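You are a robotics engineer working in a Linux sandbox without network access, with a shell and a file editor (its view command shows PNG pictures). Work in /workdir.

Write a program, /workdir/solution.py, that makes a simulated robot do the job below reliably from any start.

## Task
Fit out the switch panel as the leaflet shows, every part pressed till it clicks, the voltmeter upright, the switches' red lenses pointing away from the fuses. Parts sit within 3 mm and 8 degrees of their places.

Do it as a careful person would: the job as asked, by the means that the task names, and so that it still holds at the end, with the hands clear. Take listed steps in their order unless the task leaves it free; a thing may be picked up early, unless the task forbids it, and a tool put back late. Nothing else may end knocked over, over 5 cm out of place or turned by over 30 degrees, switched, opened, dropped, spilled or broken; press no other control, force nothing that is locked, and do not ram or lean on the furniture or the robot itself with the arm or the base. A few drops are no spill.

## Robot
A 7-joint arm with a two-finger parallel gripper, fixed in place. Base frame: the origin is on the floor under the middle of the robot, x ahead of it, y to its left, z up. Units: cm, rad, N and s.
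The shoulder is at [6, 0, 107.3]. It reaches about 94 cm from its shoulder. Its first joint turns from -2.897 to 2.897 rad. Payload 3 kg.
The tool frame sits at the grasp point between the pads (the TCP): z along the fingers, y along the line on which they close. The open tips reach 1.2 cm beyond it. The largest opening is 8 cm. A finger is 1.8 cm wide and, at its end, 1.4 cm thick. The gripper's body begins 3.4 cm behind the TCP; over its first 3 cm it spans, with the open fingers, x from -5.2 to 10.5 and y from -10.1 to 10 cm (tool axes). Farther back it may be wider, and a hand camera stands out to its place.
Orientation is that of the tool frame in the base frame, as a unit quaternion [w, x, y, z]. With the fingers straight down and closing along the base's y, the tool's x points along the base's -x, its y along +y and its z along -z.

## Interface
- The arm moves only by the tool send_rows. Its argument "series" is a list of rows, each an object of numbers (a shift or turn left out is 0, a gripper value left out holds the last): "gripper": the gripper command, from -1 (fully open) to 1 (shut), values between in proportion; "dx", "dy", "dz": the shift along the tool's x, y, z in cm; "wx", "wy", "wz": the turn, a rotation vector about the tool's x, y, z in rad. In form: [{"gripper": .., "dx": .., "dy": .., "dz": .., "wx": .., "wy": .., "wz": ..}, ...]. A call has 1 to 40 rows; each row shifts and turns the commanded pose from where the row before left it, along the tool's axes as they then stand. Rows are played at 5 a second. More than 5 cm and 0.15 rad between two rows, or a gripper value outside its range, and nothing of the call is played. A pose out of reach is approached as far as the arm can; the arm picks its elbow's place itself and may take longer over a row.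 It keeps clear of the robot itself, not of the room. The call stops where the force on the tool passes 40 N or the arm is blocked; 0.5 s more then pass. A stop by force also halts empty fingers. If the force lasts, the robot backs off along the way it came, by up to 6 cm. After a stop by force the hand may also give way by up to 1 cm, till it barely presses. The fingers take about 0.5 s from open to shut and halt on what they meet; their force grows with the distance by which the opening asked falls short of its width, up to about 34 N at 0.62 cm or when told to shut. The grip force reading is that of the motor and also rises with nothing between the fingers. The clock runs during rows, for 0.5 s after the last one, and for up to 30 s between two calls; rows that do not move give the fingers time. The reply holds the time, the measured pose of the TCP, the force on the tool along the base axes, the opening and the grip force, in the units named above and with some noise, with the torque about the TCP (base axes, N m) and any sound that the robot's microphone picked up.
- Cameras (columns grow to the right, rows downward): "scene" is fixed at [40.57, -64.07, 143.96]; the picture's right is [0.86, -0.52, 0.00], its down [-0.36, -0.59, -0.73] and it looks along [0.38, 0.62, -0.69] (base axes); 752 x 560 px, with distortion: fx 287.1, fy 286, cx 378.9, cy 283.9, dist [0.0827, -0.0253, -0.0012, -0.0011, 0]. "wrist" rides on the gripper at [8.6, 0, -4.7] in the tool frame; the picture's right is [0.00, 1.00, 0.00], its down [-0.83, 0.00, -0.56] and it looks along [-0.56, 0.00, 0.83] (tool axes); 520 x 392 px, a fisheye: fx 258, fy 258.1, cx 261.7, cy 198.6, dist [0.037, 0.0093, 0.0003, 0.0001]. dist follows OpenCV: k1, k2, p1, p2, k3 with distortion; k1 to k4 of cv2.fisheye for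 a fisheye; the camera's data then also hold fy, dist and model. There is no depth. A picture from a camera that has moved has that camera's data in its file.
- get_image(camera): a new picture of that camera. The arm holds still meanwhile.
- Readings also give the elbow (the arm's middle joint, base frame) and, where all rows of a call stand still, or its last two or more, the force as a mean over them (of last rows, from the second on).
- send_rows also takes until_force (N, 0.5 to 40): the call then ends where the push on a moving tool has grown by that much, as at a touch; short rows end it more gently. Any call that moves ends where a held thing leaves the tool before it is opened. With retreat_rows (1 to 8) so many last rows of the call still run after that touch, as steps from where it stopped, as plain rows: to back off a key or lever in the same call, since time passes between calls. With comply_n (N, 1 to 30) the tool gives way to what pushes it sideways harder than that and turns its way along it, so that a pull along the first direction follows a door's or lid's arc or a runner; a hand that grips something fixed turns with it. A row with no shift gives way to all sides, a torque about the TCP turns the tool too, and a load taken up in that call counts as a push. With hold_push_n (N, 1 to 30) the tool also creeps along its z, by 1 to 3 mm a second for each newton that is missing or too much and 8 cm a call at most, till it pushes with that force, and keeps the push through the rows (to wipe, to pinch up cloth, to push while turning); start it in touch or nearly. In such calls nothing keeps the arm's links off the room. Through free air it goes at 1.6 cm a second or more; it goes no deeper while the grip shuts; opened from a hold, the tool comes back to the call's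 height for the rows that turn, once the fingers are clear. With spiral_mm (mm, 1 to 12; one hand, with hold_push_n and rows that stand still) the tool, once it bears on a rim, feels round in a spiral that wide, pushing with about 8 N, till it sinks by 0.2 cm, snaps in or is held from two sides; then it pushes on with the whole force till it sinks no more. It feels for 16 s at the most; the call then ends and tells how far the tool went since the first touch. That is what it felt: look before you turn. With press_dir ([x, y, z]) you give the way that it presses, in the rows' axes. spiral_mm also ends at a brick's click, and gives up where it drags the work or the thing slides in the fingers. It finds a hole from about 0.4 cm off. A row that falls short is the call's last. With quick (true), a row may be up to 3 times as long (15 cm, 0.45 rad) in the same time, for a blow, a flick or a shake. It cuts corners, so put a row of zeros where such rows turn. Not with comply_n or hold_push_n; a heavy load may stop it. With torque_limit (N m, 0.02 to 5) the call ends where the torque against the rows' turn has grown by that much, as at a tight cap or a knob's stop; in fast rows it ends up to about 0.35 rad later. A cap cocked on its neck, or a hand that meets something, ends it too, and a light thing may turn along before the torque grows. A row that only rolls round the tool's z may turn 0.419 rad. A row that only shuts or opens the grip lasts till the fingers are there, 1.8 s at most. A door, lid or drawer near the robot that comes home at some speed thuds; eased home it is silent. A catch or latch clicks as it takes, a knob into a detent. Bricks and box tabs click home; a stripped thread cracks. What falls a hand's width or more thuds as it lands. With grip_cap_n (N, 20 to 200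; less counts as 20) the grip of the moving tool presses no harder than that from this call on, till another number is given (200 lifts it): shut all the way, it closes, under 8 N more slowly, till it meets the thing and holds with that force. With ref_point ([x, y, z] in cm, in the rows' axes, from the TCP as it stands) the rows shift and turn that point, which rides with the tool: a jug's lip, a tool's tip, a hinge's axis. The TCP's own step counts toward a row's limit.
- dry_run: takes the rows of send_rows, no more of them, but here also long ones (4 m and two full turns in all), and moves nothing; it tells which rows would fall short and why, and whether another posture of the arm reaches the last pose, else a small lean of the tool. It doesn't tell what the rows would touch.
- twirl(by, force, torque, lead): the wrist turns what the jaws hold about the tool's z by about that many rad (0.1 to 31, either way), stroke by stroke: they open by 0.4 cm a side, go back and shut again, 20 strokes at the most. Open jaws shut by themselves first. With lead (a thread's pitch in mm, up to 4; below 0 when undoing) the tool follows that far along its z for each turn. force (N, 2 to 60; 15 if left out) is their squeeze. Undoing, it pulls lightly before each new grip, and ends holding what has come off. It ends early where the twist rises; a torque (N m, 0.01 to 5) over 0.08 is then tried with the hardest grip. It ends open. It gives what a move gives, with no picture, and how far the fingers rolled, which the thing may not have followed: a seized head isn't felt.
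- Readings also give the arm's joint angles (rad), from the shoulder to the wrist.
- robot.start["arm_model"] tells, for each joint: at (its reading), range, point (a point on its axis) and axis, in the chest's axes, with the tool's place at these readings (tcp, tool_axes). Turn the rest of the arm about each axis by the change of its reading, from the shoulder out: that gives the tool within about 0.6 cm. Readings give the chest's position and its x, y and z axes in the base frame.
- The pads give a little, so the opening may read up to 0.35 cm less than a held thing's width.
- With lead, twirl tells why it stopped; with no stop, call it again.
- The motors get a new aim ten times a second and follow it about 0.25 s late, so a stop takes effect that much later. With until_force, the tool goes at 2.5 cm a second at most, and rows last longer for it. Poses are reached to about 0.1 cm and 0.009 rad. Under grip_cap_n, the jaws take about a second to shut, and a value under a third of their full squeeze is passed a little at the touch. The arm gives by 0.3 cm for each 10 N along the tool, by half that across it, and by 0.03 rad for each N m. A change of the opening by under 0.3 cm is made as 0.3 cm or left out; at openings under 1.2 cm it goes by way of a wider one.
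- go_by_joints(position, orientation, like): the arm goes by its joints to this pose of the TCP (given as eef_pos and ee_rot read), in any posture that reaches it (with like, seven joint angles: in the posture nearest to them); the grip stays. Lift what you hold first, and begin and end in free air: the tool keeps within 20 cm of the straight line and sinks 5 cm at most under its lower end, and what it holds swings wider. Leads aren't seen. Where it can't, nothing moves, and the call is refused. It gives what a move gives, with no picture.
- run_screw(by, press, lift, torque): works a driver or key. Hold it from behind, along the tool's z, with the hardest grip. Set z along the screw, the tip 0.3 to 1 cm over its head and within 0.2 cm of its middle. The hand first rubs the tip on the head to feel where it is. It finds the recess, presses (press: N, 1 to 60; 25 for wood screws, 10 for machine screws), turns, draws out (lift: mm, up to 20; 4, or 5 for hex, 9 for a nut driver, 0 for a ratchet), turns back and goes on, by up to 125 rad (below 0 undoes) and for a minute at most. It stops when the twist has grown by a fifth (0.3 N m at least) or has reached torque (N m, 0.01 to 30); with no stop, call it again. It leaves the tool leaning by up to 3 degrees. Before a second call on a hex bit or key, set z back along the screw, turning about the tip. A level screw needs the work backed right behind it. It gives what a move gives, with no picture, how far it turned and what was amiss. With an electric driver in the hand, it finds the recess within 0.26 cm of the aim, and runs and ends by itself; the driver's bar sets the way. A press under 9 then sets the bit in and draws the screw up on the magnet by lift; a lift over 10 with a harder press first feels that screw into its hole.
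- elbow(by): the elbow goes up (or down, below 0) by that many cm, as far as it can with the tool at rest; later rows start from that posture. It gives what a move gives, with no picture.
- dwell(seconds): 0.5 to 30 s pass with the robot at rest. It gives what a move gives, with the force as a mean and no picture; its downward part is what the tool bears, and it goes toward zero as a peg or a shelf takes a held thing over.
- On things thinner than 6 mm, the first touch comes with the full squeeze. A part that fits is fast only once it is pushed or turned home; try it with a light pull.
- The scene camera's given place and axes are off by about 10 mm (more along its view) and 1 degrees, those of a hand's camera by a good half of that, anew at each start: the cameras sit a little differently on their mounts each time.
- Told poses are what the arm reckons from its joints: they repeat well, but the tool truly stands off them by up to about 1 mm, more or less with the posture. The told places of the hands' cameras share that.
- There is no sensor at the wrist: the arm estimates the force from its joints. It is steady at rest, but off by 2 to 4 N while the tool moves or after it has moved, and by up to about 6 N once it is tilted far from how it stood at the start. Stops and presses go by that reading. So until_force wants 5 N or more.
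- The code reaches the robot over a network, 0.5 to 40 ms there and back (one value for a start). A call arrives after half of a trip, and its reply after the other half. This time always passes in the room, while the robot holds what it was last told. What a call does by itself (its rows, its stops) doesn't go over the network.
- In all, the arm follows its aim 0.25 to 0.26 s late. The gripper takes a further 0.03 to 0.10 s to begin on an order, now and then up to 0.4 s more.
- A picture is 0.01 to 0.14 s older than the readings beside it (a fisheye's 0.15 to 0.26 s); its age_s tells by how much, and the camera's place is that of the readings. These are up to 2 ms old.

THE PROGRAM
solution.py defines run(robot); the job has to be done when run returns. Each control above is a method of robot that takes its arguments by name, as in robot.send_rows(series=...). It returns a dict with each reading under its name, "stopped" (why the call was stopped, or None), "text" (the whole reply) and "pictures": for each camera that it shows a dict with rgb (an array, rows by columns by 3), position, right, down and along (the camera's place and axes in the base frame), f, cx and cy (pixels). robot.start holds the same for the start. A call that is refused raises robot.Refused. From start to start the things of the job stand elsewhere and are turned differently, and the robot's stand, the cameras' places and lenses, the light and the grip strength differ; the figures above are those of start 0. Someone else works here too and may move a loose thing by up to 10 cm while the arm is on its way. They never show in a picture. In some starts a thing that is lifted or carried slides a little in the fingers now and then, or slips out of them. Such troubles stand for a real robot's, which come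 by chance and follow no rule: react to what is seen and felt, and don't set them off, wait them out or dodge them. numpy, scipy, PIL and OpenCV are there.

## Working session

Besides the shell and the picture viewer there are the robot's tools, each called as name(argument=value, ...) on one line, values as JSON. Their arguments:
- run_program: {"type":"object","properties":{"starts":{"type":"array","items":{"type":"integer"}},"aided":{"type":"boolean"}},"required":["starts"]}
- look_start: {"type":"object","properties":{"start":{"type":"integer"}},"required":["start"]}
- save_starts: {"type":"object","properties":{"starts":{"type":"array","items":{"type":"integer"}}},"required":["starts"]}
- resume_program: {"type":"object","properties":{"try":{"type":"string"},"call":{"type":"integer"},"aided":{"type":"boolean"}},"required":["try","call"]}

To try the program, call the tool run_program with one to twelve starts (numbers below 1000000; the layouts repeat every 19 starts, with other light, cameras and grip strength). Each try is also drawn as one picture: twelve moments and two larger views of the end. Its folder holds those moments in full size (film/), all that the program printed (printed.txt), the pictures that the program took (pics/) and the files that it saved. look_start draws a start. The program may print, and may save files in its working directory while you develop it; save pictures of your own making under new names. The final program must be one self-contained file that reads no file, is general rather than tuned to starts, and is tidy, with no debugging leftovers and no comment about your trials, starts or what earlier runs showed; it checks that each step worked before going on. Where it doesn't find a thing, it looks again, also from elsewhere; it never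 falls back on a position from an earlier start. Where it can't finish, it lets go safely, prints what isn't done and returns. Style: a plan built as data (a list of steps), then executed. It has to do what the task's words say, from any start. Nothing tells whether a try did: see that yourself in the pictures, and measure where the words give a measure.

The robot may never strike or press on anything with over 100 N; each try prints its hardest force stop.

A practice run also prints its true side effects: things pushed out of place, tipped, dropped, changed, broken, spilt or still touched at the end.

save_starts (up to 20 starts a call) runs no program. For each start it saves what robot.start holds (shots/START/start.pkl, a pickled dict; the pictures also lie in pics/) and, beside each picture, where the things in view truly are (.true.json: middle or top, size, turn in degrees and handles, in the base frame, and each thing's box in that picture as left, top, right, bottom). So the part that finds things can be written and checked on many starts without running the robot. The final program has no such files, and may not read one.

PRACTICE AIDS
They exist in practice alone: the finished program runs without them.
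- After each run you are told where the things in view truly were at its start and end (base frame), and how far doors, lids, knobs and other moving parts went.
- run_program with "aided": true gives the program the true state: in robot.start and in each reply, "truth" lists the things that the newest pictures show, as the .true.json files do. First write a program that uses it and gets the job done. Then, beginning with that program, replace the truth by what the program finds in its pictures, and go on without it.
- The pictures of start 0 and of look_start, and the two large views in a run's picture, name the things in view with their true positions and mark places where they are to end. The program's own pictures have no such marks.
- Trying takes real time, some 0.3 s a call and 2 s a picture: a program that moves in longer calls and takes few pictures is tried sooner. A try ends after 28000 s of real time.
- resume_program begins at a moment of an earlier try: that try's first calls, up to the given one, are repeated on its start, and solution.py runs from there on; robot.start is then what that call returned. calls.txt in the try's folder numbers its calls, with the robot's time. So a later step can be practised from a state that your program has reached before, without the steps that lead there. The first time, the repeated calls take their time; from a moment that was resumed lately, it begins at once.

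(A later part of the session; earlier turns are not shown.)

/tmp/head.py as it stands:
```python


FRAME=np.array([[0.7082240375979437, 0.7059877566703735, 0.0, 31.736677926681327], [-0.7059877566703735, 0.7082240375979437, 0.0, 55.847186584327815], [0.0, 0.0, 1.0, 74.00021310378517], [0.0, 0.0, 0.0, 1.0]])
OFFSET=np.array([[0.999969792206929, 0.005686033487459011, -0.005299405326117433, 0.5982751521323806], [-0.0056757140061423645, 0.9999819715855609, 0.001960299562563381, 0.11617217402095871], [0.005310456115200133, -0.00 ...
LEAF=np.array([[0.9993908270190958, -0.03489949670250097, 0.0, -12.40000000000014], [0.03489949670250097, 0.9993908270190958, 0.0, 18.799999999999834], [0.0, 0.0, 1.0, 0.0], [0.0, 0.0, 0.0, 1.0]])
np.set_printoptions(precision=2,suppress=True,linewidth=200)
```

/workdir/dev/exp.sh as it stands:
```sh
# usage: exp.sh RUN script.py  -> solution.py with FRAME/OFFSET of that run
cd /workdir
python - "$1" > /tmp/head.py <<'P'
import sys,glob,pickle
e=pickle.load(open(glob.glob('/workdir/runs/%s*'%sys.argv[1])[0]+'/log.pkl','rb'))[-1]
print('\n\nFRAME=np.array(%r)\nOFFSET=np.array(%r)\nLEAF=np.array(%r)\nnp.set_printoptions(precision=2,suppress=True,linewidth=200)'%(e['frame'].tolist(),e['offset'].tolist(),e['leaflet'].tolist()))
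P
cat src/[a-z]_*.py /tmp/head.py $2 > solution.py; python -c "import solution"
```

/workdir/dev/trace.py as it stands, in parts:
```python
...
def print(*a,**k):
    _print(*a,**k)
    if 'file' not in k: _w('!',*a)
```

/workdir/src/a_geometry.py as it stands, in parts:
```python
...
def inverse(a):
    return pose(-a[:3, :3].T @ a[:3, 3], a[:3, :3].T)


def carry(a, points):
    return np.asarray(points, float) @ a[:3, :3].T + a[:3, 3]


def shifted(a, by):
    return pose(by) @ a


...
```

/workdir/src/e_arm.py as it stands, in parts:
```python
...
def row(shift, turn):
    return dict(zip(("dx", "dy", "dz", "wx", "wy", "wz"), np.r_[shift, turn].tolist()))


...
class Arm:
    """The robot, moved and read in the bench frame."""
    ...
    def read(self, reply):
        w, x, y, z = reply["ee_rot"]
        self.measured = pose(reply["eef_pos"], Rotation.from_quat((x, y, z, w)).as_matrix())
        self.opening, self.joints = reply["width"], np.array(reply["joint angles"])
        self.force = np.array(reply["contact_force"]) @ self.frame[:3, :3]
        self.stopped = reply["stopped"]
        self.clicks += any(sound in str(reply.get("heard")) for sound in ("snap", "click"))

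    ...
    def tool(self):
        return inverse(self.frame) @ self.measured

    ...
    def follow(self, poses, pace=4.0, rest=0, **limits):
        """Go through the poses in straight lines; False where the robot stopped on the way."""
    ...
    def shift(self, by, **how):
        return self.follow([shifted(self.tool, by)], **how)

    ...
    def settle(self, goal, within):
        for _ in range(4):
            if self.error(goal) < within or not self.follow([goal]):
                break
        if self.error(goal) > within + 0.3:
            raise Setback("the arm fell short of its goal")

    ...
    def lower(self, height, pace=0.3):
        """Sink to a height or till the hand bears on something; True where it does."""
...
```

```bash
cd /workdir; cat src/c_view.py src/d_find.py; cat dev/trace.py dev/lib.py
```

```text
# ---------------------------------------------------------------- pictures

def look_of(rgb):
    """Logarithms of the brightness and of red and blue over green."""
    red, green, blue = np.moveaxis(np.log(np.maximum(rgb, 0) + 10), -1, 0)
    return np.stack([np.log(np.maximum(rgb @ np.float32([0.3, 0.55, 0.15]), 0) + 10), red - green, blue - green], -1)


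class View:
    """A picture with its lens, the pose that it was taken from and the things that may hide a part in it."""

    def __init__(self, picture):
        axes = Rotation.from_matrix(np.array([picture[key] for key in ("right", "down", "along")]).T)
        self.told = self.pose = pose(picture["position"], axes.as_matrix())
        self.rgb = np.asarray(picture["rgb"], np.float32)
        self.light = (self.rgb / 255) ** 2.2
        self.focal = np.array([picture["f"], picture.get("fy", picture["f"])])
        self.centre = np.array([picture["cx"], picture["cy"]]) - 0.5
        self.dist = np.r_[picture.get("dist", []), np.zeros(5)]
        self.fisheye = picture.get("model") == "fisheye"
        self.hand, self.bench = [], None

    @property
    def eye(self):
        return self.pose[:3, 3]

    def aim(self, height):
        """Where the picture's middle meets a level plane."""
        return self.eye + self.pose[:3, 2] * (height - self.eye[2]) / self.pose[2, 2]

    def pixels(self, points):
        """Where points appear in the picture; far outside it for those beyond the lens's field."""
        local = (points - self.eye) @ self.pose[:3, :3]
        side, k = local[..., :2], self.dist
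        angle = np.arctan2(norm(side), local[..., 2])
        if self.fisheye:
            flat = unit(side) * (angle * np.polyval([k[3], k[2], k[1], k[0], 1], angle ** 2))[..., None]
        else:
            slope = np.tan(np.minimum(angle, 1.1))
            flat = unit(side) * (slope * np.polyval([k[4], k[1], k[0], 1], slope ** 2))[..., None]
        return np.where((angle < 1.05)[..., None], self.centre + self.focal * flat, -99.0)

    def covers(self, pixels):
        return ((pixels > 2) & (pixels < np.array(self.rgb.shape[1::-1]) - 3)).all(-1)

    def colours(self, pixels):
        return cv2.remap(self.rgb, pixels.astype(np.float32), None, cv2.INTER_LINEAR)


def level_grid(low, high, height, step):
    """Points of a level plane as a picture: x along the columns, y along the rows."""
    x, y = np.meshgrid(np.arange(low[0], high[0] + step / 2, step), np.arange(low[1], high[1] + step / 2, step))
    return np.stack([x, y, np.full_like(x, height)], -1)


def find_panel(view, low, high, height, step, yaws):
    """The best match of the dark fascia in its wooden rim, from -1 to 1, and the bench frame that it gives."""
    grid = level_grid(low, high, height + FASCIA_TOP, step)
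    pixels = view.pixels(grid)
    light = np.log(view.colours(pixels) + 10)
    warmth, brightness = light[..., 0] - light[..., 2], light.mean(-1)
    reach = math.ceil(15 / step)
    around = level_grid([-reach * step] * 2, [reach * step] * 2, 0, step)
    best = -1, None
    for yaw in yaws:
        x, y, _ = np.moveaxis(around @ spin(2, yaw), -1, 0)
        outside = np.maximum(abs(x) - FASCIA[0] / 2, abs(y) - FASCIA[1] / 2)
        rim = outside > 0
        block = (abs(x - BLOCK[0]) < BLOCK[2] / 2) & (abs(y - BLOCK[1]) < BLOCK[3] / 2)
        holes = (abs(y - 2.5) < 1.6) & (abs(x) < 8.5)
        mask = (outside < 1.2).astype(np.float32)
        score = 0
        for image, pattern in ((warmth, rim + 0.25 * block + 0.3 * holes), (brightness, rim + 0.8 * block)):
            area = mask.sum()
            pattern = (pattern - (pattern * mask).sum() / area) * mask
            mean, square = (cv2.filter2D(image ** power, -1, mask / area) for power in (1, 2))
            spread = np.sqrt(np.maximum(square - mean ** 2, 0) + 0.01)
            score = score + cv2.filter2D(image, -1, pattern / math.sqrt((pattern ** 2).sum() * area)) / spread / 2
        score[~view.covers(pixels)] = -1
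        at = np.unravel_index(score.argmax(), score.shape)
        if score[at] > best[0]:
            best = score[at], flat_pose(*grid[at][:2], height, yaw)
    return best


# ---------------------------------------------------------------- fitting edges

EDGE_WEIGHTS = np.array([0.6, 1.0, 1.0])


def find_edges(view, shape, at, others, reach):
    """For the shape's points on visible borders between two paints, the nearest such border in the picture.

    Gives those points, the pixels found, the directions across the borders and whether each was found.
    """
    points, tangents = carry(at, shape.points), shape.tangents @ at[:3, :3].T
    rays, distance = unit(points - view.eye), norm(points - view.eye)
    aside = unit(np.cross(rays, tangents)) * 1.2 / view.focal[0]
    depth, paint = first_hit([(shape, at), *others, *view.hand], view.eye,
                             np.array([rays - aside, rays + aside, rays + aside / 50]))
    pixels = view.pixels(points)
    seen = ((paint[0] != paint[1]) & (depth[2] > distance - 0.08) & (paint != PAINT["hand"]).all(0)
            & (abs((rays * tangents).sum(1)) < 0.95) & view.covers(pixels))
    if not seen.any():
        return np.zeros((0, 3)), np.zeros((0, 2)), np.zeros((0, 2)), np.zeros(0, bool)
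    pixels = pixels[seen]
    along = unit(view.pixels(points[seen] + 0.02 * tangents[seen]) - pixels)
    across = along[:, ::-1] * (-1, 1)
    expected = (MEAN_LOOK[paint[1, seen]] - MEAN_LOOK[paint[0, seen]]) * EDGE_WEIGHTS
    offsets = np.arange(-reach - 2, reach + 2.1, 0.25)
    line = pixels[:, None] + offsets[:, None] * across[:, None]
    light = sum(cv2.remap(view.light, np.float32(line + step * along[:, None]), None, cv2.INTER_CUBIC)
                for step in (-1.3, 0, 1.3)).clip(0) / 3
    slope = norm(gaussian_filter1d(light, 2.5, axis=1, order=1))
    look = gaussian_filter1d(look_of(255 * light ** (1 / 2.2)), 2.0, axis=1) * EDGE_WEIGHTS
    step = look[:, 16:] - look[:, :-16]
    agreement = (step * unit(expected)[:, None]).sum(-1)
    strength = np.minimum(agreement / norm(expected)[:, None], 1) * (agreement > 0.45 * norm(step))
    before, slope, after, offsets = slope[:, 7:-9], slope[:, 8:-8], slope[:, 9:-7], offsets[8:-8]
    merit = (strength > 0.15) * (slope >= before) * (slope >= after) * np.sqrt(strength.clip(0) * slope)
    best = np.arange(len(pixels)), (merit * np.exp(-0.5 * (offsets / reach) ** 2)).argmax(1)
    peak = 0.125 * (before - after)[best] / np.minimum((before - 2 * slope + after)[best], -1e-9)
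    return shape.points[seen], pixels + (offsets[best[1]] + peak.clip(-0.2, 0.2))[:, None] * across, across, merit[best] > 0


def fit_edges(views, shape, others, arrange, spreads, reaches, start=0.0):
    """Fit a few numbers to the edges in pictures; arrange(numbers) sets the views and gives the shape's pose.

    spreads tells how far from 0 each number may be. Gives the numbers and the share of the edges that agree.
    """
    numbers, share = start + np.zeros(len(spreads)), 0.0
    for reach in reaches:
        at = arrange(numbers)
        edges = [find_edges(view, shape, at, others, reach) for view in views]
        found = np.concatenate([edge[3] for edge in edges])
        if found.sum() < 8:
            return numbers, 0.0

        def misses(trial):
            placed = arrange(trial)
            return np.concatenate([((view.pixels(carry(placed, points)) - pixels) * across).sum(1)
                                   for view, (points, pixels, across, _) in zip(views, edges)])[found]

        miss = misses(numbers)
        slopes = np.array([misses(numbers + 1e-4 * step) - miss for step in np.eye(len(numbers))]).T / 1e-4
        change, stiffness = np.zeros(len(numbers)), (2.0 / np.asarray(spreads)) ** 2
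        for scale in np.array([1, 0.6, 0.4, 0.3, 0.25]) * reach:
            weighted = slopes.T / (1 + ((miss + slopes @ change) / scale) ** 2)
            change = -np.linalg.solve(weighted @ slopes + np.diag(stiffness), weighted @ miss + stiffness * numbers)
        numbers = numbers + change
        share = (abs(misses(numbers)) < 1.2).sum() / len(found)
    return numbers, share


def calibrate(close, wide, frame):
    """The bench frame and the hand camera's offset from its told place that fit all views of the empty panel.

    The close views see the whole panel from different sides. Also gives how well the worst of them agrees.
    """
    views, rim, corners = close + wide, [(CRADLE, np.eye(4))], FACE.solids[0][1]
    hands = [[(shape, inverse(view.pose) @ at) for shape, at in view.hand] for view in views]
    matches = [find_panel(view, (-22, -20), (22, 20), 0, 0.25, np.arange(-6, 7, 2) * DEG)[1] for view in close]
    targets = np.array([view.pixels(carry(at, corners)) for view, at in zip(close, matches)])
    spreads = np.array([1.5, 1.5, 2.0, 0.03, 0.03, 0.03, 5, 5, 2, 0.2])

    def arrange(numbers):
        for view, hand in zip(views, hands):
            view.pose = inverse(frame @ flat_pose(*numbers[6:])) @ view.told @ small_pose(numbers)
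            view.hand = [(shape, view.pose @ at) for shape, at in hand]
        return np.eye(4)

    def misses(numbers):
        arrange(numbers)
        return np.r_[(np.array([view.pixels(corners) for view in close]) - targets).ravel(), 15 * numbers / spreads]

    numbers = least_squares(misses, 0 * spreads, x_scale=spreads).x
    numbers, _ = fit_edges(views, FACE, rim, arrange, spreads, (14, 14, 11, 8, 6, 4, 3, 2), numbers)
    if abs(numbers[8]) < 0.4:
        spreads[8] = 0.002
    numbers, _ = fit_edges(views, FACE, rim, arrange, spreads, (4, 3, 2, 2), numbers)
    shares = [fit_edges([view], FACE, rim, lambda _: np.eye(4), [1], [2])[1] for view in close]
    return frame @ flat_pose(*numbers[6:]), small_pose(numbers), min(shares)


# ---------------------------------------------------------------- finding things

MAP_LOW, MAP_HIGH, MAP_STEP = np.array([-52.0, -28.0]), np.array([52.0, 38.0]), 0.4
MAP = level_grid(MAP_LOW, MAP_HIGH, 0.0, MAP_STEP)
PANEL = [(shape, np.eye(4)) for shape in (CRADLE, FACE, RACK)]


def on_map(image, points):
    return cv2.remap(image, np.float32((points[..., :2] - MAP_LOW) / MAP_STEP), None, cv2.INTER_LINEAR,
                     borderMode=cv2.BORDER_REPLICATE)


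def disc_mean(image, radius):
    size = 2 * round(radius / MAP_STEP) + 1
    disc = cv2.getStructuringElement(cv2.MORPH_ELLIPSE, (size, size)).astype(np.float32)
    return cv2.filter2D(np.float32(image), -1, disc / disc.sum())


def bench_look(view):
    """A map of how the bench top looks in this picture: the median around each place, and the median of all."""
    if view.bench is None:
        pixels = view.pixels(MAP)
        seen = view.covers(pixels) & np.isinf(first_hit(PANEL + view.hand, view.eye, unit(MAP - view.eye))[0])
        look = look_of(view.colours(pixels))
        cool = seen & (look[..., 1] < np.percentile(look[seen][:, 1], 25) + 0.08) if seen.any() else ~seen
        usual = np.median(look[cool], 0)
        neutral = np.indices(seen.shape).sum(0)[..., None] % 2 * 255
        coded = np.where(seen[..., None], ((look - usual) * (80, 200, 200) + 128).clip(1, 254), neutral)
        local = (cv2.medianBlur(np.uint8(coded.round()), 25) - 128.0) / (80, 200, 200)
        trusted = (disc_mean(seen, 5) > 0.2) & (local[..., 1] < 0.1) & (local[..., 2] > -0.08) & (abs(local[..., 0]) < 1.2)
        view.bench = np.float32(usual + local * trusted[..., None]), usual
    return view.bench


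def log_density(look, paint):
    spread = LOOK_SPREAD[paint]
    return -4 * np.log1p((((look - MEAN_LOOK[paint]) / spread) ** 2).sum(-1) / 5) - np.log(spread.prod(-1)) - 2.6


def evidence(view, grid, paints, others, rise):
    """For each paint, from -1 to 1, how much better it explains the picture at these points than what is known.

    Known things count as hiding a point where they stand more than rise over it.
    """
    pixels, rays = view.pixels(grid), unit(grid - view.eye)
    depth, backdrop = first_hit(others + view.hand, view.eye, rays)
    open_to_view = view.covers(pixels) & (view.eye[2] + np.minimum(depth, 1e3) * rays[..., 2] < grid[..., 2] + rise)
    look = look_of(view.colours(pixels)) - on_map(bench_look(view)[0], grid)
    known = np.logaddexp(log_density(look, backdrop), -3.5)
    gain = np.stack([log_density(look, paint) - known for paint in paints], -1)
    return np.float32(np.tanh(gain / 2.5) * open_to_view[..., None]), open_to_view


@dataclass
class Sighting:
    pose: np.ndarray
    support: float      # the evidence summed over the part's area
    colour: float       # the mean evidence for its telling paint
    edges: float        # the share of its edges that are found
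    exposed: float      # the share of it that is in view

    @property
    def merit(self):
        return min(self.colour, 0.7) + self.edges + 0.3 * self.exposed

    @property
    def credible(self):
        return self.colour > max(0.05, 0.7 - self.edges) and self.edges > 0.35 and self.exposed > 0.5

    @property
    def sharp(self):
        return self.credible and self.edges > 0.6 and self.exposed > 0.75


def window(view, part, middle, margin, step):
    """A level grid around a place that takes in the part as the camera sees it."""
    half = part.shape.radius * min(norm(view.eye - middle) / max(view.eye[2] - middle[2], 0.1), 2.5)
    count = math.ceil(half / step) + math.ceil(margin / step)
    return level_grid(middle[:2] - count * step, middle[:2] + count * step, middle[2], step)


def judge(view, part, at, others, edges):
    """How well the picture bears out the part at a pose."""
    grid = window(view, part, carry(at, part.shape.middle), 0, 0.1)
    depth, paint = first_hit([(part.shape, at)], view.eye, unit(grid - view.eye))
    inside, paints = np.isfinite(depth), np.unique(part.shape.paints)
    gain, open_to_view = evidence(view, grid[inside][None], paints, others, 1.0)
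    gain = gain[0, np.arange(inside.sum()), np.searchsorted(paints, paint[inside])]
    telling = (paint[inside] == PAINT[part.paint]) & open_to_view[0]
    return Sighting(at, gain.sum() * 0.01, gain[telling].mean() if telling.sum() > 10 else gain.mean() - 0.3,
                    edges, open_to_view.mean())


def refine(view, part, at, others):
    """The pose of a resting part, shifted and turned to fit the edges in the picture; shadows may have misled it."""
    middle, best = carry(at, part.shape.middle), None
    for x, y in np.array([(0, 0), (1, 0), (-1, 0), (0, 1), (0, -1)]) * 0.25 * min(part.shape.radius, 3):
        def arrange(numbers):
            return shifted(turned_about(at, middle, spin(2, numbers[2])), (x + numbers[0], y + numbers[1], 0))

        numbers, share = fit_edges([view], part.shape, others, arrange, (0.6, 0.6, 0.3), (7, 4, 2.5, 2) if best else (4, 2.5, 2))
        if best is None or share > best[0] + 0.05:
            best = share, arrange(numbers)
        if best[0] > 0.75:
            break
    return judge(view, part, best[1], others, best[0])


def match_outline(view, part, place, margin, others, floor, step, yaws):
< truncated lines 296-297 >
...pe.high - part.shape.low, math.ceil(part.shape.radius / step)
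    around = level_grid([-reach * step] * 2, [reach * step] * 2, 0, step)
    span, smooth, slopes = margin + reach * step, cv2.GaussianBlur(view.rgb, (0, 0), 1.0), []
    ground = PAINT["navy" if floor >= FASCIA_TOP else "bench"]
    for height in (floor, floor + size[2]):
        grid = level_grid(place[:2] - span, place[:2] + span, height, step)
        pixels, rays = view.pixels(grid), unit(grid - view.eye)
        look = look_of(cv2.remap(smooth, np.float32(pixels), None, cv2.INTER_LINEAR))
        plain = view.covers(pixels) & (first_hit(others + view.hand, view.eye, rays)[1] == ground)
        plain &= (abs(look - on_map(bench_look(view)[0], grid) - MEAN_LOOK[ground]) < LOOK_SPREAD[ground] + (0.9, 0.2, 0.25)).all(-1)
        plain = cv2.erode(np.uint8(plain), None, iterations=round(0.25 / step))[..., None]
        slope = np.stack(np.gradient(cv2.GaussianBlur(look[..., 0], (0, 0), 0.08 / step), step)[::-1], -1)
        slope = np.tanh(slope * 5) * plain
        slopes.append(np.tanh((slope - cv2.GaussianBlur(slope, (0, 0), 0.4 / step)) * 5) * plain)
    best = -math.inf, None
    for yaw in yaws:
        sides = []
        for quarter in range(4):
            axes = spin(2, yaw + quarter * math.pi / 2)
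            (x, y, _), (depth, length) = np.moveaxis(around @ axes, -1, 0), np.roll(size[:2], quarter) / 2
            line = (1 - abs(x - depth) / step).clip(0) * (abs(y) < length - 0.1)
            foot, top = (cv2.filter2D(slope @ np.float32(-axes[:2, 0]), -1, line / line.sum()) for slope in slopes)
            faces_eye = (view.eye - grid) @ axes[:, 0] > depth
            outer, inner = np.where(faces_eye, foot, top), np.where(faces_eye, top, foot)
            sides.append((np.maximum(outer, -0.6 * outer * (quarter % 2 == 0)) + 0.3 * abs(inner)) / 1.3)
        score = ((sum(sides) + 2 * np.minimum(sides[1], sides[3])) / 6)[reach:-reach, reach:-reach]
        if score.max() > best[0]:
            x, y, _ = grid[reach:-reach, reach:-reach].reshape(-1, 3)[score.argmax()]
            best = score.max(), part.resting(UPRIGHT, x, y, yaw, floor)
    return best


def match(view, part, place, margin, rests, others, floor=0.0, expected=()):
    """The best sighting of the part within the margin of a place, resting in one of these ways or as expected."""
    if part.paint == "clear":
        _, at = match_outline(view, part, place, margin + 10, others, floor, 0.2, np.arange(0, 180, 4) * DEG)
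        yaws = heading(at[:2, 0]) + np.linspace(-3, 3, 9) * DEG
        score, at = match_outline(view, part, at[:3, 3], 0.4, others, floor, 0.07, yaws)
        return Sighting(at, score, score, score - 0.15, judge(view, part, at, others, 0).exposed)
    step = 0.11 if part.shape.radius < 2 else 0.2
    middle = carry(part.resting(rests[0], *place[:2], 0, floor), part.shape.middle)
    paints = np.unique(part.shape.paints)
    gain, _ = evidence(view, window(view, part, middle, margin, step), paints, others, 1.0)
    rays = unit(window(view, part, middle, 0, step) - view.eye)
    guesses = {}
    for rest in rests:
        for yaw in np.arange(0, 360 / (part.symmetry if rest == UPRIGHT else 1), 10) * DEG:
            at = part.resting(rest, *place[:2], yaw, floor)
            depth, paint = first_hit([(part.shape, at)], view.eye, rays)
            scores = cv2.matchTemplate(gain, np.float32((paint[..., None] == paints) & np.isfinite(depth)[..., None]), cv2.TM_CCORR)
            _, score, _, corner = cv2.minMaxLoc(scores)
            guesses[rest, yaw] = score, shifted(at, (*(np.array(corner) - len(scores) // 2) * step, 0))
    chosen = []
    for rest, yaw in sorted(guesses, key=lambda key: -guesses[key][0]):
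        distinct = all(rest != other or abs(wrap(yaw - other_yaw)) > 1 for other, other_yaw in chosen)
        if not chosen or distinct and len(chosen) < 3 and guesses[rest, yaw][0] > 0.7 * guesses[chosen[0]][0]:
            chosen.append((rest, yaw))
    sightings = [refine(view, part, at, others) for at in [*expected, *(guesses[key][1] for key in chosen)]]
    most = max(0.1, *(seen.support for seen in sightings))
    return max(sightings, key=lambda seen: seen.support / most + seen.edges)


def find_hold(view, part, tool, hold, others):
    """The tool's pose in the frame of the part that it holds, which may have slid or swung between the pads."""
    def arrange(numbers):
        return tool @ pose((numbers[0], 0, numbers[1]), spin(1, numbers[2])) @ inverse(hold)

    numbers, share = fit_edges([view], part.shape, others, arrange, (0.3, 0.3, 0.1), (10, 7, 5, 3, 2, 2))
    return inverse(arrange(numbers)) @ tool, share


def likely_places(view, part, others, floor=0.0):
    """Spots of the part's telling paint in a picture, as (strength, place)."""
    grid = MAP + (0, 0, floor + carry(part.resting(part.rests[0]), part.shape.middle)[2] * 1.4)
    gain = evidence(view, grid, [PAINT[part.paint], *np.unique(part.shape.paints)], others, 1.0)[0].clip(0)
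    radii = {"black": 1.6, "display": 0.8}.get(part.paint, 0.5), min(0.55 * part.shape.radius, 2)
    telling, whole = ((disc_mean(image, radius) - disc_mean(image, 3 * radius)).clip(0)
                      for image, radius in zip((gain[..., 0], gain.max(-1)), radii))
    spots = np.sqrt(telling * whole) * (view.eye[2] / norm(grid - view.eye)).clip(0, 0.85)
    peaks = (spots == cv2.dilate(spots, np.ones((11, 11)))) & (spots > 0.06)
    return list(zip(spots[peaks], grid[peaks]))


def search(views, part, others, allowed, rests, floor=0.0):
    """Credible sightings of the part in the pictures, the best first; allowed tells where it may lie."""
    if part.paint == "clear":
        found = [match(view, part, view.aim(floor), 4, rests, others, floor) for view in views]
    else:
        spots = [(strength, place, view) for view in views
                 for strength, place in likely_places(view, part, others, floor) if allowed(place)]
        tried, found = [], []
        for _, place, view in sorted(spots, key=lambda spot: -spot[0]):
            if len(tried) >= 8 or len(tried) >= 3 and any(seen.credible for seen in found):
                break
            if sum(norm(place - other) < 3 for other in tried) < 2:
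                tried.append(place)
                found.append(match(view, part, place, part.shape.radius * 0.8 + 0.3, rests, others, floor))
    found = [seen for seen in found if seen.credible and allowed(carry(seen.pose, part.shape.middle))]
    return sorted(found, key=lambda seen: -seen.merit)


def find_leaflet(views):
    """The pose of the leaflet, from the line where its white sheet meets the bench; None where it isn't seen."""
    paper, count = np.zeros((2,) + MAP.shape[:2], np.float32)
    for view in views:
        pixels = view.pixels(MAP)
        seen = view.covers(pixels) & np.isinf(first_hit(PANEL + view.hand, view.eye, unit(MAP - view.eye))[0])
        look = look_of(view.colours(pixels)) - bench_look(view)[1]
        paper += seen * np.tanh((look[..., 0] + 4 * look[..., 1].clip(-0.2, 0.15) - 0.6) * 3)
        count += seen
    paper /= np.maximum(count, 2)
    around = level_grid((-24, -24), (24, 24), 0, MAP_STEP)
    best = 0.3, None
    for yaw in np.arange(-30, 31, 2) * DEG:
        x, y, _ = np.moveaxis(around @ spin(2, yaw), -1, 0)
        sheet, before = (abs(x) < 21) & (y > 0) & (y < 1.5), (abs(x) < 21) & (y < 0) & (y > -1.5)
        beside = (abs(abs(x) - 22.3) < 1) & (abs(y - 0.5) < 1)
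        pattern = sheet / sheet.sum() - 0.8 * before / before.sum() - 0.2 * beside / beside.sum()
        score = cv2.filter2D(paper, -1, pattern / 2, borderType=cv2.BORDER_CONSTANT) * (MAP[..., 1] > 7) * (abs(MAP[..., 0]) < 30)
        if score.max() > best[0]:
            best = score.max(), flat_pose(*MAP.reshape(-1, 3)[score.argmax()], yaw)
    return best[1]


# ---- dev tracing
import pickle, time as _time
TRUE_NAME={'voltmeter':'voltmeter','charger':'charger','yellow switch':'yellow rocker','green switch':'green rocker','white switch':'white rocker','orange fuse':'orange blade','red fuse':'red blade','blue fuse':'blue blade','dust cap':'dust cap','fuse cover':'fuse cover'}
np.set_printoptions(precision=2,suppress=True,linewidth=200)
_T={'truth':[],'n':0,'pics':[]}
def _w(*a):
    with open('trace.txt','a') as f: print(*a,file=f)
def _true(part):
    for t in _T['truth'] or []:
        if TRUE_NAME[part.name] in t['name']:
            F=_T['job'].arm.frame
            return carry(inverse(F),t['centre']),t['yaw']-heading(F[:2,0])/DEG,t['tilt']
def _cmp(part,at):
    t=_true(part); m=carry(at,part.shape.middle)
    return f"{m} yaw {heading(at[:2,0])/DEG:.1f}"+(f" true-est {t[0]-m} tyaw {t[1]:.0f} tilt {t[2]}" if t else "")
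def trace(tag,*a):
    out=[];part=None
    for x in a:
        if isinstance(x,Part): part=x; out.append(x.name)
        elif isinstance(x,np.ndarray) and x.shape==(4,4): out.append('\n      '+_cmp(part,x))
        elif isinstance(x,Sighting): out.append(f"\n      [sup {x.support:.1f} col {x.colour:.2f} edge {x.edges:.2f} exp {x.exposed:.2f}] "+_cmp(part,x.pose))
        elif isinstance(x,float): out.append(f"{x:.2f}")
        else: out.append(str(x))
    _w('#',tag,*out)
class _Robot:
    def __init__(s,r): s.r=r; s.start=r.start; s.Refused=r.Refused
    def __getattr__(s,name):
        def call(**k):
            o=getattr(s.r,name)(**k); _T['n']+=1; job=_T.get('job')
            if o.get('truth'): _T['truth']=o['truth']
            if name=='get_image':
                _T['truth']=o.get('truth')
                _T['pics'].append(dict(call=_T['n'],camera=k['camera'],measured=job.arm.measured,opening=job.arm.opening,frame=job.arm.frame,offset=job.offset,leaflet=job.leaflet,truth=o.get('truth'),poses={p.name:p.pose for p in job.parts},held=job.held and (job.held[0].name,job.held[1].hold)))
                pickle.dump(_T['pics'],open('log.pkl','wb')); _w(f"   {_T['n']} picture {len(_T['pics'])}")
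            elif name=='dry_run':
                if o.get('would fall short'): _w('#',_T['n'],'dry',o['would fall short'][:120])
            else:
                F=job.arm.frame
                _w(f"   {_T['n']} t{o['time']:.0f} r{len(k.get('series',[]))} {carry(inverse(F),o['eef_pos'])} F{(np.array(o['contact_force'])@F[:3,:3]).round(1)} w{o['width']:.2f}",o.get('heard') or '',(o['stopped'] or '')[:70])
            return o
        return call
def _wrap(cls,name,after=None):
    f=getattr(cls,name)
    def g(s,*a,**k):
        if not after: _w('>',name,*[x.name for x in a if isinstance(x,Part)])
        r=f(s,*a,**k)
        if after: after(s,r,*a)
        return r
    setattr(cls,name,g)
for _n in ('find','approach','pick','bring','put_down','insert','press_home','recover','survey','slide'):
    if hasattr(Job,_n): _wrap(Job,_n)
_wrap(Job,'__init__',lambda s,r,*a:_T.update(job=s))
_wrap(Job,'spot',lambda s,r,v,p,*a:trace('spot',p,r))
_wrap(Job,'search_in',lambda s,r,v,p,*a:trace('search',p,p.pose if r else None))
_wrap(Planner,'next_move',lambda s,m:trace('plan',s.part,m and f"{'final' if m.final else 'stage'} w{m.grip and m.grip.width} o{m.opening:.2f} rough {m.grip and m.grip.rough} merit {m.merit:.1f} pick {np.array(yaw_and_lean(s.part.pose@m.hold))/DEG} place {np.array(yaw_and_lean(m.goal@m.hold))/DEG} at {m.goal[:3,3]} hold {m.hold[:3,3]}"))
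_run=run
def run(robot):
    t=_time.process_time(); _run(_Robot(robot)); job=_T['job']
    print('unfitted',[p.name for p in job.parts if not p.clicked],'calls',_T['n'],'cpu %.0f'%(_time.process_time()-t))

_print=print
def print(*a,**k):
    _print(*a,**k)
    if 'file' not in k: _w('!',*a)
import glob,json,pickle,time,os,sys
from PIL import Image
for _f in sorted(glob.glob('/workdir/src/[a-z]_*.py')): exec(compile(open(_f).read(),_f,'exec'))
np.set_printoptions(precision=3,suppress=True,linewidth=170)
def loadpic(f):
    d=json.load(open(f[:-4]+'.json')); d['rgb']=np.array(Image.open(f).convert('RGB')); return d
def show(ims,cols,out='/tmp/m.png'):
    h=max(i.shape[0] for i in ims);w=max(i.shape[1] for i in ims)
    W=np.zeros((h*((len(ims)+cols-1)//cols),w*min(cols,len(ims)),3),np.uint8)
    for k,i in enumerate(ims): W[h*(k//cols):h*(k//cols)+i.shape[0],w*(k%cols):w*(k%cols)+i.shape[1]]=i
    Image.fromarray(W).save(out)
def gam(im,g=0.7): return (255*(np.clip(im,0,255)/255.)**g).astype(np.uint8)
def label(im,t,y=12):
    im=np.ascontiguousarray(im); cv2.putText(im,t,(2,y),0,0.42,(255,255,0),1); return im
def overlay(v,pts,centre=None,half=60,scale=3,cols=None):
    q=v.pixels(pts)
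    c=np.round(q.mean(0) if centre is None else centre).astype(int)
    M=np.array([[scale,0,(half-c[0])*scale],[0,scale,(half-c[1])*scale]],float)
    im=gam(cv2.warpAffine(v.rgb,M,(int(2*half*scale),int(2*half*scale)),flags=cv2.INTER_CUBIC))
    for k,p in enumerate(q@M[:,:2].T+M[:,2]): cv2.circle(im,(int(round(p[0])),int(round(p[1]))),1,(255,0,255) if cols is None else cols[k],-1)
    return np.ascontiguousarray(im[::-1,::-1])
def dataset(s):
    d=glob.glob(f'/workdir/runs/01[456]_start{s}')[0]
    log=pickle.load(open(d+'/log.pkl','rb'))
    for e,f in zip(log,sorted(glob.glob(d+'/pics/*wrist.png'))[1:]): e['file']=f
    return log
def dview(e,F,M=np.eye(4)):
    v=View(loadpic(e['file'])); v.pose=inverse(F)@v.told@M
    v.hand=[(finger_shape(round(e['opening'],1)),inverse(F)@e['measured'])]; return v
TRUE_NAME={'voltmeter':'voltmeter','charger':'charger','yellow switch':'yellow rocker','green switch':'green rocker','white switch':'white rocker','orange fuse':'orange blade','red fuse':'red blade','blue fuse':'blue blade','dust cap':'dust cap','fuse cover':'fuse cover'}
def allparts(): return [voltmeter(),charger(),rocker('yellow',0),rocker('green',1),rocker('white',2),fuse('orange',0),fuse('red',1),fuse('blue',2),dust_cap(),cover()]
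def truth_of(part,truth,F):
    for t in truth or []:
        if TRUE_NAME[part.name] in t['name']: return carry(inverse(F),t['centre']),t['yaw']*DEG-heading(F[:2,0]),t['tilt']
def cal(): return pickle.load(open('/workdir/dev/cal.pkl','rb'))
def runlog(run):
    d=glob.glob(f'/workdir/runs/{run}*')[0]
    log=pickle.load(open(d+'/log.pkl','rb'))
    files=sorted(glob.glob(d+'/pics/*.png'),key=lambda f:int(os.path.basename(f).split('_')[0]))
    files=files[len(files)-len(log):]
    for e,f in zip(log,files): e['file']=f
    return [None]+log
def rview(e):
    v=View(loadpic(e['file'])); v.pose=inverse(e['frame'])@v.told@e['offset']
    v.tool=inverse(e['frame'])@e['measured']; v.hand=[(finger_shape(round(e['opening'],1)),v.tool)]; return v
def rparts(e):
    P={p.name:p for p in allparts()}
    for n,p in P.items(): p.pose=e['poses'][n]
    return P
def rthings(e,name=None): return PANEL+[(LEAFLET,e['leaflet'])]+[(p.shape,p.pose) for n,p in rparts(e).items() if n!=name and p.pose is not None]
def visible(v,shape,at,others=()):
    pts=carry(at,shape.points); d,_=first_hit([(shape,at),*others,*v.hand],v.eye,unit(pts-v.eye)); return pts[d>norm(pts-v.eye)-0.08]
```

resume_program(try="033_start8", call=498, aided=true)

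```text
start 8: the program ran to its end; ended at 679 s after 42 calls; force stops 0; side effects: blade fuse red is still touched; picture: runs/034_start8/film.png
truly, at the start (base frame, cm): battery voltmeter middle [4.7, 78.4, 75.4], turned -76.0 degrees; round charger middle [26.2, 45.9, 75.7], turned 94.0 degrees; yellow rocker switch middle [45.2, 39.6, 75.2], turned -135.0 degrees; green rocker switch middle [48.2, 46.2, 75.2], turned -68.0 degrees; white rocker switch middle [40.4, 28.9, 75.2], turned 1.0 degrees; orange blade fuse middle [31.3, 72.8, 74.3], turned -166.0 degrees; red blade fuse middle [44.9, 55.4, 74.3], turned -65.0 degrees; blue blade fuse middle [6.2, 61.0, 74.3], turned -175.0 degrees; clear fuse cover middle [31.3, 35.7, 75.2], turned 124.0 degrees; black dust cap middle [17.4, 74.2, 75.0], turned -64.0 degrees; walnut wedge middle [58.8, 27.0, 75.1], turned 45.0 degrees; black divider middle [66.1, 25.8, 77.6], turned 45.0 degrees; switch panel fascia middle [31.8, 55.9, 78.2], turned -45.0 degrees; walnut wedge middle [65.2, 33.4, 75.1], turned 45.0 degrees; birch side panel middle [70.0, 21.9, 79.5], turned 45.0 degrees
truly, at the end (base frame, cm): battery voltmeter middle [29.2, 62.2, 77.7], turned -45.0 degrees; round charger middle [25.5, 58.6, 77.5], turned -45.0 degrees; yellow rocker switch middle [32.9, 58.1, 77.9], turned -45.0 degrees; green rocker switch middle [35.8, 55.2, 77.9], turned -45.0 degrees; white rocker switch middle [38.6, 52.4, 77.9], turned -45.0 degrees; orange blade fuse middle [31.3, 72.8, 74.3], turned -166.0 degrees; red blade fuse middle [31.6, 51.1, 79.9], turned -45.0 degrees; blue blade fuse middle [34.5, 48.3, 79.4], turned -45.0 degrees; clear fuse cover middle [31.3, 35.7, 75.2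], turned 124.0 degrees; black dust cap middle [17.4, 74.2, 75.0], turned -64.0 degrees; switch panel fascia middle [31.8, 55.8, 78.2], turned -45.0 degrees; leaflet middle [42.6, 84.6, 87.3], turned -43.0 degrees; walnut wedge middle [58.8, 27.0, 75.1], turned 45.0 degrees; swivel spout middle [-2.7, 71.6, 79.3], turned -45.0 degrees
start [ 3.17 -2.07  7.56] [ 1.2  0.7 -0.1] (array([ 3.26, -3.18,  6.4 ]), 1) 
touch [ 3.17 -1.88  7.17] [-0.4 -0.8  0.7] (array([ 3.18, -2.96,  6.1 ]), 1) stopped in row 10: t
load [ 3.16 -1.86  7.17] [-0.2 -1.2  3. ] (array([ 3.18, -2.96,  6.1 ]), 1) 
drag [ 3.17 -1.85  7.17] [-0.1 -1.1  2.9] (array([ 3.18, -2.96,  6.1 ]), 1) 
drag [ 3.17 -1.98  7.16] [0.8 0.1 2.6] (array([ 3.18, -3.1 ,  6.1 ]), 1) 
drag [ 3.16 -1.99  7.16] [ 0.8 -0.1  2.7] (array([ 3.18, -3.1 ,  6.1 ]), 1) 
drag [ 3.16 -2.08  7.16] [-0.4  1.   2.3] (array([ 3.26, -3.18,  6.1 ]), 1) 
drag [ 3.21 -2.11  7.14] [-1.4  2.3  1.3] (array([ 3.25, -3.32,  6.  ]), 6) 
drag [ 3.17 -2.1   7.14] [-0.6  3.5  1.4] (array([ 3.25, -3.32,  6.  ]), 6) 
drag [ 3.19 -2.14  7.15] [-1.1  5.4  2.2] (array([ 3.25, -3.32,  6.  ]), 5) 
drag [ 3.22 -2.22  7.13] [-0.8  5.5  2.2] (array([ 3.25, -3.32,  6.  ]), 4) 
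drag [ 3.22 -2.22  7.13] [-0.8  5.4  2.2] (array([ 3.25, -3.32,  6.  ]), 3) 
drag [ 3.22 -2.32  7.15] [-0.8  6.   1.1] (array([ 3.25, -3.46,  6.  ]), 1) 
drag [ 3.22 -2.39  7.16] [-0.6  6.4  1.9] (array([ 3.25, -3.46,  6.  ]), 1) 
drag [ 3.21 -2.44  7.17] [-1.   5.9  2. ] (array([ 3.25, -3.46,  6.1 ]), 4) 
drag [ 3.21 -2.51  7.17] [-1.3  6.   1.1] (array([ 3.25, -3.46,  6.1 ]), 6) 
drag [ 3.22 -2.59  7.18] [-1.   6.1  1.4] (array([ 3.33, -3.53,  6.1 ]), 8) 
down [ 3.23 -2.59  7.09] [-0.3  3.5  2.7] (array([ 3.33, -3.53,  6.  ]), 8) 
down [ 3.22 -2.59  7.08] [0.9 3.7 4.3] (array([ 3.33, -3.53,  6.  ]), 8) 
down [ 3.22 -2.59  7.02] [0.9 3.7 6.3] (array([ 3.25, -3.46,  5.9 ]), 8)
```

```bash
cd /workdir; cat > dev/x3.py <<'E'
def tr(robot,arm,tag,name='red blade'):
    o=robot.get_image(camera='wrist')
    t=[t for t in o['truth'] if name in t['name']]
    print(tag,arm.tool[:3,3],arm.force.round(1),t and (carry(inverse(FRAME),t[0]['centre']),t[0]['tilt']),(arm.stopped or '')[:20])
def run(robot):
    arm=Arm(robot); arm.frame=FRAME
    T=arm.tool.copy(); tr(robot,arm,'start')
    def poke(u,v):
        arm.settle(shifted(T,(u,v,0)),0.05)
        arm.lower(T[2,3]-1.0,pace=0.12)
        arm.follow([],rest=2)
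        tr(robot,arm,f'poke {u} {v}')
        arm.shift((T[2,3]-arm.tool[2,3])*Z,pace=0.3)
    for u,v in ((0,0.25),(0,0.05),(0,-0.03),(0,-0.11),(0,-0.25),(0.15,-0.25),(0.25,-0.25),(-0.1,-0.25),(-0.2,-0.25),(0,-0.25),(0,-0.4),(0,-0.55),(0,-0.7)): poke(u,v)
    tr(robot,arm,'end')
E
sh dev/exp.sh 033_start8 dev/x3.py
```

```text
(no output)
```

resume_program(try="033_start8", call=498, aided=true)

```text
start 8: the program ran to its end; ended at 744 s after 99 calls; force stops 0; side effects: blade fuse red is still touched; picture: runs/035_start8/film.png
truly, at the start (base frame, cm): battery voltmeter middle [4.7, 78.4, 75.4], turned -76.0 degrees; round charger middle [26.2, 45.9, 75.7], turned 94.0 degrees; yellow rocker switch middle [45.2, 39.6, 75.2], turned -135.0 degrees; green rocker switch middle [48.2, 46.2, 75.2], turned -68.0 degrees; white rocker switch middle [40.4, 28.9, 75.2], turned 1.0 degrees; orange blade fuse middle [31.3, 72.8, 74.3], turned -166.0 degrees; red blade fuse middle [44.9, 55.4, 74.3], turned -65.0 degrees; blue blade fuse middle [6.2, 61.0, 74.3], turned -175.0 degrees; clear fuse cover middle [31.3, 35.7, 75.2], turned 124.0 degrees; black dust cap middle [17.4, 74.2, 75.0], turned -64.0 degrees; walnut wedge middle [58.8, 27.0, 75.1], turned 45.0 degrees; black divider middle [66.1, 25.8, 77.6], turned 45.0 degrees; switch panel fascia middle [31.8, 55.9, 78.2], turned -45.0 degrees; walnut wedge middle [65.2, 33.4, 75.1], turned 45.0 degrees; birch side panel middle [70.0, 21.9, 79.5], turned 45.0 degrees
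truly, at the end (base frame, cm): battery voltmeter middle [29.2, 62.2, 77.7], turned -45.0 degrees; round charger middle [25.5, 58.6, 77.5], turned -46.0 degrees; yellow rocker switch middle [32.9, 58.1, 77.9], turned -45.0 degrees; green rocker switch middle [35.8, 55.2, 77.9], turned -45.0 degrees; white rocker switch middle [38.6, 52.4, 77.9], turned -45.0 degrees; orange blade fuse middle [31.3, 72.8, 74.3], turned -166.0 degrees; red blade fuse middle [31.4, 50.9, 80.5], turned -45.0 degrees; blue blade fuse middle [34.5, 48.3, 79.4], turned -45.0 degrees; clear fuse cover middle [31.3, 35.7, 75.2], turned 124.0 degrees; black dust cap middle [17.4, 74.2, 75.0], turned -64.0 degrees; switch panel fascia middle [31.8, 55.8, 78.2], turned -45.0 degrees; leaflet middle [42.6, 84.6, 87.3], turned -43.0 degrees; walnut wedge middle [58.8, 27.0, 75.1], turned 45.0 degrees; swivel spout middle [-2.7, 71.6, 79.3], turned -45.0 degrees
start [ 3.17 -2.07  7.56] [ 1.2  0.7 -0.1] (array([ 3.26, -3.18,  6.4 ]), 1) 
poke 0 0.25 [ 3.17 -1.79  7.18] [ 1.4 -1.3  0.8] (array([ 3.26, -2.89,  6.1 ]), 1) 
poke 0 0.05 [ 3.16 -2.11  7.14] [ 1.3 -0.4  2.9] (array([ 3.18, -3.25,  6.  ]), 5) 
poke 0 -0.03 [ 3.18 -2.09  7.14] [ 0.9 -0.5  2.4] (array([ 3.18, -3.25,  6.  ]), 5) 
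poke 0 -0.11 [ 3.16 -2.2   7.13] [ 0.2 -2.1  3.3] (array([ 3.25, -3.32,  6.  ]), 2) 
poke 0 -0.25 [ 3.15 -2.33  7.15] [-1.2 -1.5  2. ] (array([ 3.18, -3.39,  6.1 ]), 1) 
poke 0.15 -0.25 [ 3.31 -2.33  7.18] [1.  0.8 2.4] (array([ 3.33, -3.39,  6.1 ]), 1) 
poke 0.25 -0.25 [ 3.42 -2.35  7.15] [ 0.8 -1.3 -1.1] (array([ 3.47, -3.39,  6.1 ]), 1) 
poke -0.1 -0.25 [ 3.13 -2.31  7.18] [ 0.4 -1.1  1.9] (array([ 3.18, -3.39,  6.1 ]), 1) 
poke -0.2 -0.25 [ 2.98 -2.31  7.15] [-0.9 -0.5  0.3] (array([ 3.04, -3.39,  6.  ]), 1) 
poke 0 -0.25 [ 3.16 -2.29  7.14] [-1.1 -1.3  2.2] (array([ 3.18, -3.39,  6.  ]), 1) 
poke 0 -0.4 [ 3.18 -2.45  7.1 ] [ 0.4 -0.4  1.9] (array([ 3.25, -3.46,  6.  ]), 5) 
poke 0 -0.55 [ 3.21 -2.55  7.12] [ 0.8 -1.8  1.3] (array([ 3.25, -3.46,  6.  ]), 7) 
poke 0 -0.7 [ 3.23 -2.8   7.13] [-0.3  0.3  2.9] (array([ 3.25, -3.74,  6.1 ]), 7) 
end [ 3.23 -2.8   7.55] [1.1 0.9 0. ] (array([ 3.25, -3.74,  6.5 ]), 7)
```

```bash
cd /workdir; cat > dev/x3.py <<'E'
def tr(robot,arm,tag,name='red blade'):
    o=robot.get_image(camera='wrist')
    t=[t for t in o['truth'] if name in t['name']]
    print(tag,arm.tool[:3,3],arm.force.round(1),t and (carry(inverse(FRAME),t[0]['centre']),t[0]['tilt']),(arm.stopped or '')[:20],arm.clicks)
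def run(robot):
    arm=Arm(robot); arm.frame=FRAME
    T=arm.tool.copy()
    def step(*ds,rest=2): arm.read(robot.send_rows(series=[row(np.array(d)@arm.tool[:3,:3],0*X) for d in ds]+[{'dz':0.0}]*rest))
    arm.settle(shifted(T,(0.05,-0.25,-0.2)),0.03); tr(robot,arm,'start')
    for k in range(14):
        step(-0.12*Z); tr(robot,arm,'down')
        if arm.clicks or arm.force[2]>26: break
E
sh dev/exp.sh 033_start8 dev/x3.py; grep -h -A1 '^> insert.*fuse$' runs/03[23]*/trace.txt | head -5; for r in runs/032* runs/033*; do echo $r; awk '/^> insert .* fuse$/{f=1} /^> press/{f=0} f' $r/trace.txt | grep -i 'spiral\|sank\|felt\|stopped' | cut -c1-150; done | head -70
```

```text
> insert blue fuse
   322 t432 r2 [ 7.24 -4.75 10.15] F[ 2.1  0.5 -0.7] w1.79  
--
> insert red fuse
   355 t490 r2 [ 3.2  -4.79 10.04] F[ 1.7  1.7 -0.6] w1.79  
runs/032_start1
   325 t444 r3 [ 7.32 -4.64  6.55] F[-0.1  0.6 -1.2] w1.79  stopped in row 3: it sank and bears again, or is held from two sides; 
# felt 0 0.17 [0.12 0.06] 0
# felt 0 0.44 [0.08 0.06] 0
   392 t558 r3 [-0.59 -4.97  6.59] F[ 1.8 -0.2 -1.1] w1.79  stopped in row 3: it sank and bears again, or is held from two sides; 
# felt 0 0.25 [ 0.21 -0.26] 0
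runs/033_start13
runs/033_start16
runs/033_start3
# felt 0 0.44 [0.01 0.34] 0
   433 t624 r3 [ 3.2  -4.59  6.86] F[-1.1  1.4  3.1] w1.80  stopped in row 3: it sank and bears again, or is held from two sides; 
# felt 0 0.50 [0.   0.05] 0
# felt 0.50 0.30 [-0.51  1.26] 0
# felt 0 0.40 [0.1  0.16] 0
   549 t827 r3 [-0.97 -1.83  6.7 ] F[-0.4  1.4 -0.5] w1.80  stopped in row 3: it sank and bears again, or is held from two sides; 
# felt 0 0.37 [-0.17  0.21] 0
runs/033_start6
# felt 0 0.28 [0.12 0.02] 0
# felt 0 0.34 [-0.06  0.12] 0
# felt 0 0.30 [-0.16 -0.16] 0
runs/033_start7
   356 t493 r3 [ 7.22 -4.79  6.78] F[ 0.4 -2.3  3.1] w1.77  stopped in row 3: it sank and bears again, or is held from two sides; 
# felt 0 0.46 [ 0.02 -0.06] 0
# felt 0 0.36 [ 0.1  -0.05] 0
# felt 0 0.50 [0.05 0.23] 0
# felt 0.50 0.48 [-0.12  0.43] 0
runs/033_start8
# felt 0 0.42 [0.14 0.11] 0
   499 t670 r3 [ 3.22 -1.25  6.34] F[0.4 0.2 1.2] w1.78  stopped in row 3: it sank and bears again, or is held from two sides; 
# felt 0 0.02 [0.02 0.83] 0
# felt 0 0.12 [-0.03  0.57] 0
# felt 0 0.11 [-0.15  0.33] 0
   686 t970 r3 [ 3.24 -2.22  6.75] F[-1.5 -0.6  2.1] w1.80  stopped in row 3: it sank and bears again, or is held from two sides; 
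# felt 0 0.45 [ 0.04 -0.13] 0
```

resume_program(try="033_start8", call=498, aided=true)

```text
start 8: the program ran to its end; ended at 673 s after 33 calls; force stops 0; side effects: fascia is still touched; blade fuse red is still touched; picture: runs/036_start8/film.png
truly, at the start (base frame, cm): battery voltmeter middle [4.7, 78.4, 75.4], turned -76.0 degrees; round charger middle [26.2, 45.9, 75.7], turned 94.0 degrees; yellow rocker switch middle [45.2, 39.6, 75.2], turned -135.0 degrees; green rocker switch middle [48.2, 46.2, 75.2], turned -68.0 degrees; white rocker switch middle [40.4, 28.9, 75.2], turned 1.0 degrees; orange blade fuse middle [31.3, 72.8, 74.3], turned -166.0 degrees; red blade fuse middle [44.9, 55.4, 74.3], turned -65.0 degrees; blue blade fuse middle [6.2, 61.0, 74.3], turned -175.0 degrees; clear fuse cover middle [31.3, 35.7, 75.2], turned 124.0 degrees; black dust cap middle [17.4, 74.2, 75.0], turned -64.0 degrees; walnut wedge middle [58.8, 27.0, 75.1], turned 45.0 degrees; black divider middle [66.1, 25.8, 77.6], turned 45.0 degrees; switch panel fascia middle [31.8, 55.9, 78.2], turned -45.0 degrees; walnut wedge middle [65.2, 33.4, 75.1], turned 45.0 degrees; birch side panel middle [70.0, 21.9, 79.5], turned 45.0 degrees
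truly, at the end (base frame, cm): battery voltmeter middle [29.2, 62.3, 77.7], turned -45.0 degrees; round charger middle [25.5, 58.6, 77.5], turned -45.0 degrees; yellow rocker switch middle [32.9, 58.1, 77.9], turned -45.0 degrees; green rocker switch middle [35.8, 55.3, 77.9], turned -45.0 degrees; white rocker switch middle [38.6, 52.5, 77.9], turned -45.0 degrees; orange blade fuse middle [31.3, 72.8, 74.3], turned -166.0 degrees; red blade fuse middle [31.7, 51.2, 79.6], turned -45.0 degrees; blue blade fuse middle [34.5, 48.3, 79.4], turned -45.0 degrees; clear fuse cover middle [31.3, 35.7, 75.2], turned 124.0 degrees; black dust cap middle [17.4, 74.2, 75.0], turned -64.0 degrees; switch panel fascia middle [31.8, 55.8, 78.2], turned -45.0 degrees; leaflet middle [42.6, 84.6, 87.3], turned -43.0 degrees; walnut wedge middle [58.8, 27.0, 75.1], turned 45.0 degrees; swivel spout middle [-2.7, 71.6, 79.3], turned -45.0 degrees
start [ 3.23 -2.33  7.3 ] [-0.4 -1.3  1.2] (array([ 3.33, -3.39,  6.2 ]), 2)  0
down [ 3.24 -2.31  7.22] [-0.1 -1.6  3. ] (array([ 3.33, -3.39,  6.1 ]), 2)  0
down [ 3.23 -2.33  7.15] [ 0.4 -2.2  3.8] (array([ 3.33, -3.39,  6.  ]), 1)  0
down [ 3.23 -2.31  7.07] [ 0.2 -1.8  5.5] (array([ 3.33, -3.39,  6.  ]), 1)  0
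down [ 3.23 -2.31  7.06] [ 0.4 -2.1  6.7] (array([ 3.33, -3.39,  6.  ]), 1)  0
down [ 3.21 -2.31  7.  ] [ 1.  -2.7  8.8] (array([ 3.33, -3.39,  5.9 ]), 1)  0
down [ 3.2  -2.31  6.97] [ 1.5 -3.8 10.5] (array([ 3.33, -3.39,  5.9 ]), 1)  0
down [ 3.21 -2.31  6.89] [ 2.3 -4.  10.7] (array([ 3.25, -3.32,  5.8 ]), 1)  0
down [ 3.19 -2.29  6.85] [ 2.5 -4.2 12.2] (array([ 3.25, -3.32,  5.7 ]), 1)  0
down [ 3.19 -2.29  6.78] [ 1.8 -2.5 14.3] (array([ 3.25, -3.32,  5.7 ]), 1)  0
down [ 3.17 -2.3   6.75] [ 1.9 -4.2 15.9] (array([ 3.25, -3.32,  5.6 ]), 1)  0
down [ 3.17 -2.3   6.75] [ 2.2 -4.7 17.5] (array([ 3.25, -3.32,  5.6 ]), 1)  0
down [ 3.17 -2.3   6.75] [ 2.5 -5.7 20.1] (array([ 3.25, -3.32,  5.6 ]), 1)  0
down [ 3.17 -2.3   6.74] [ 3.2 -7.4 25.4] (array([ 3.25, -3.32,  5.6 ]), 1)  0
down [ 3.17 -2.3   6.74] [ 3.5 -8.2 27.9] (array([ 3.25, -3.32,  5.6 ]), 1)  0
```

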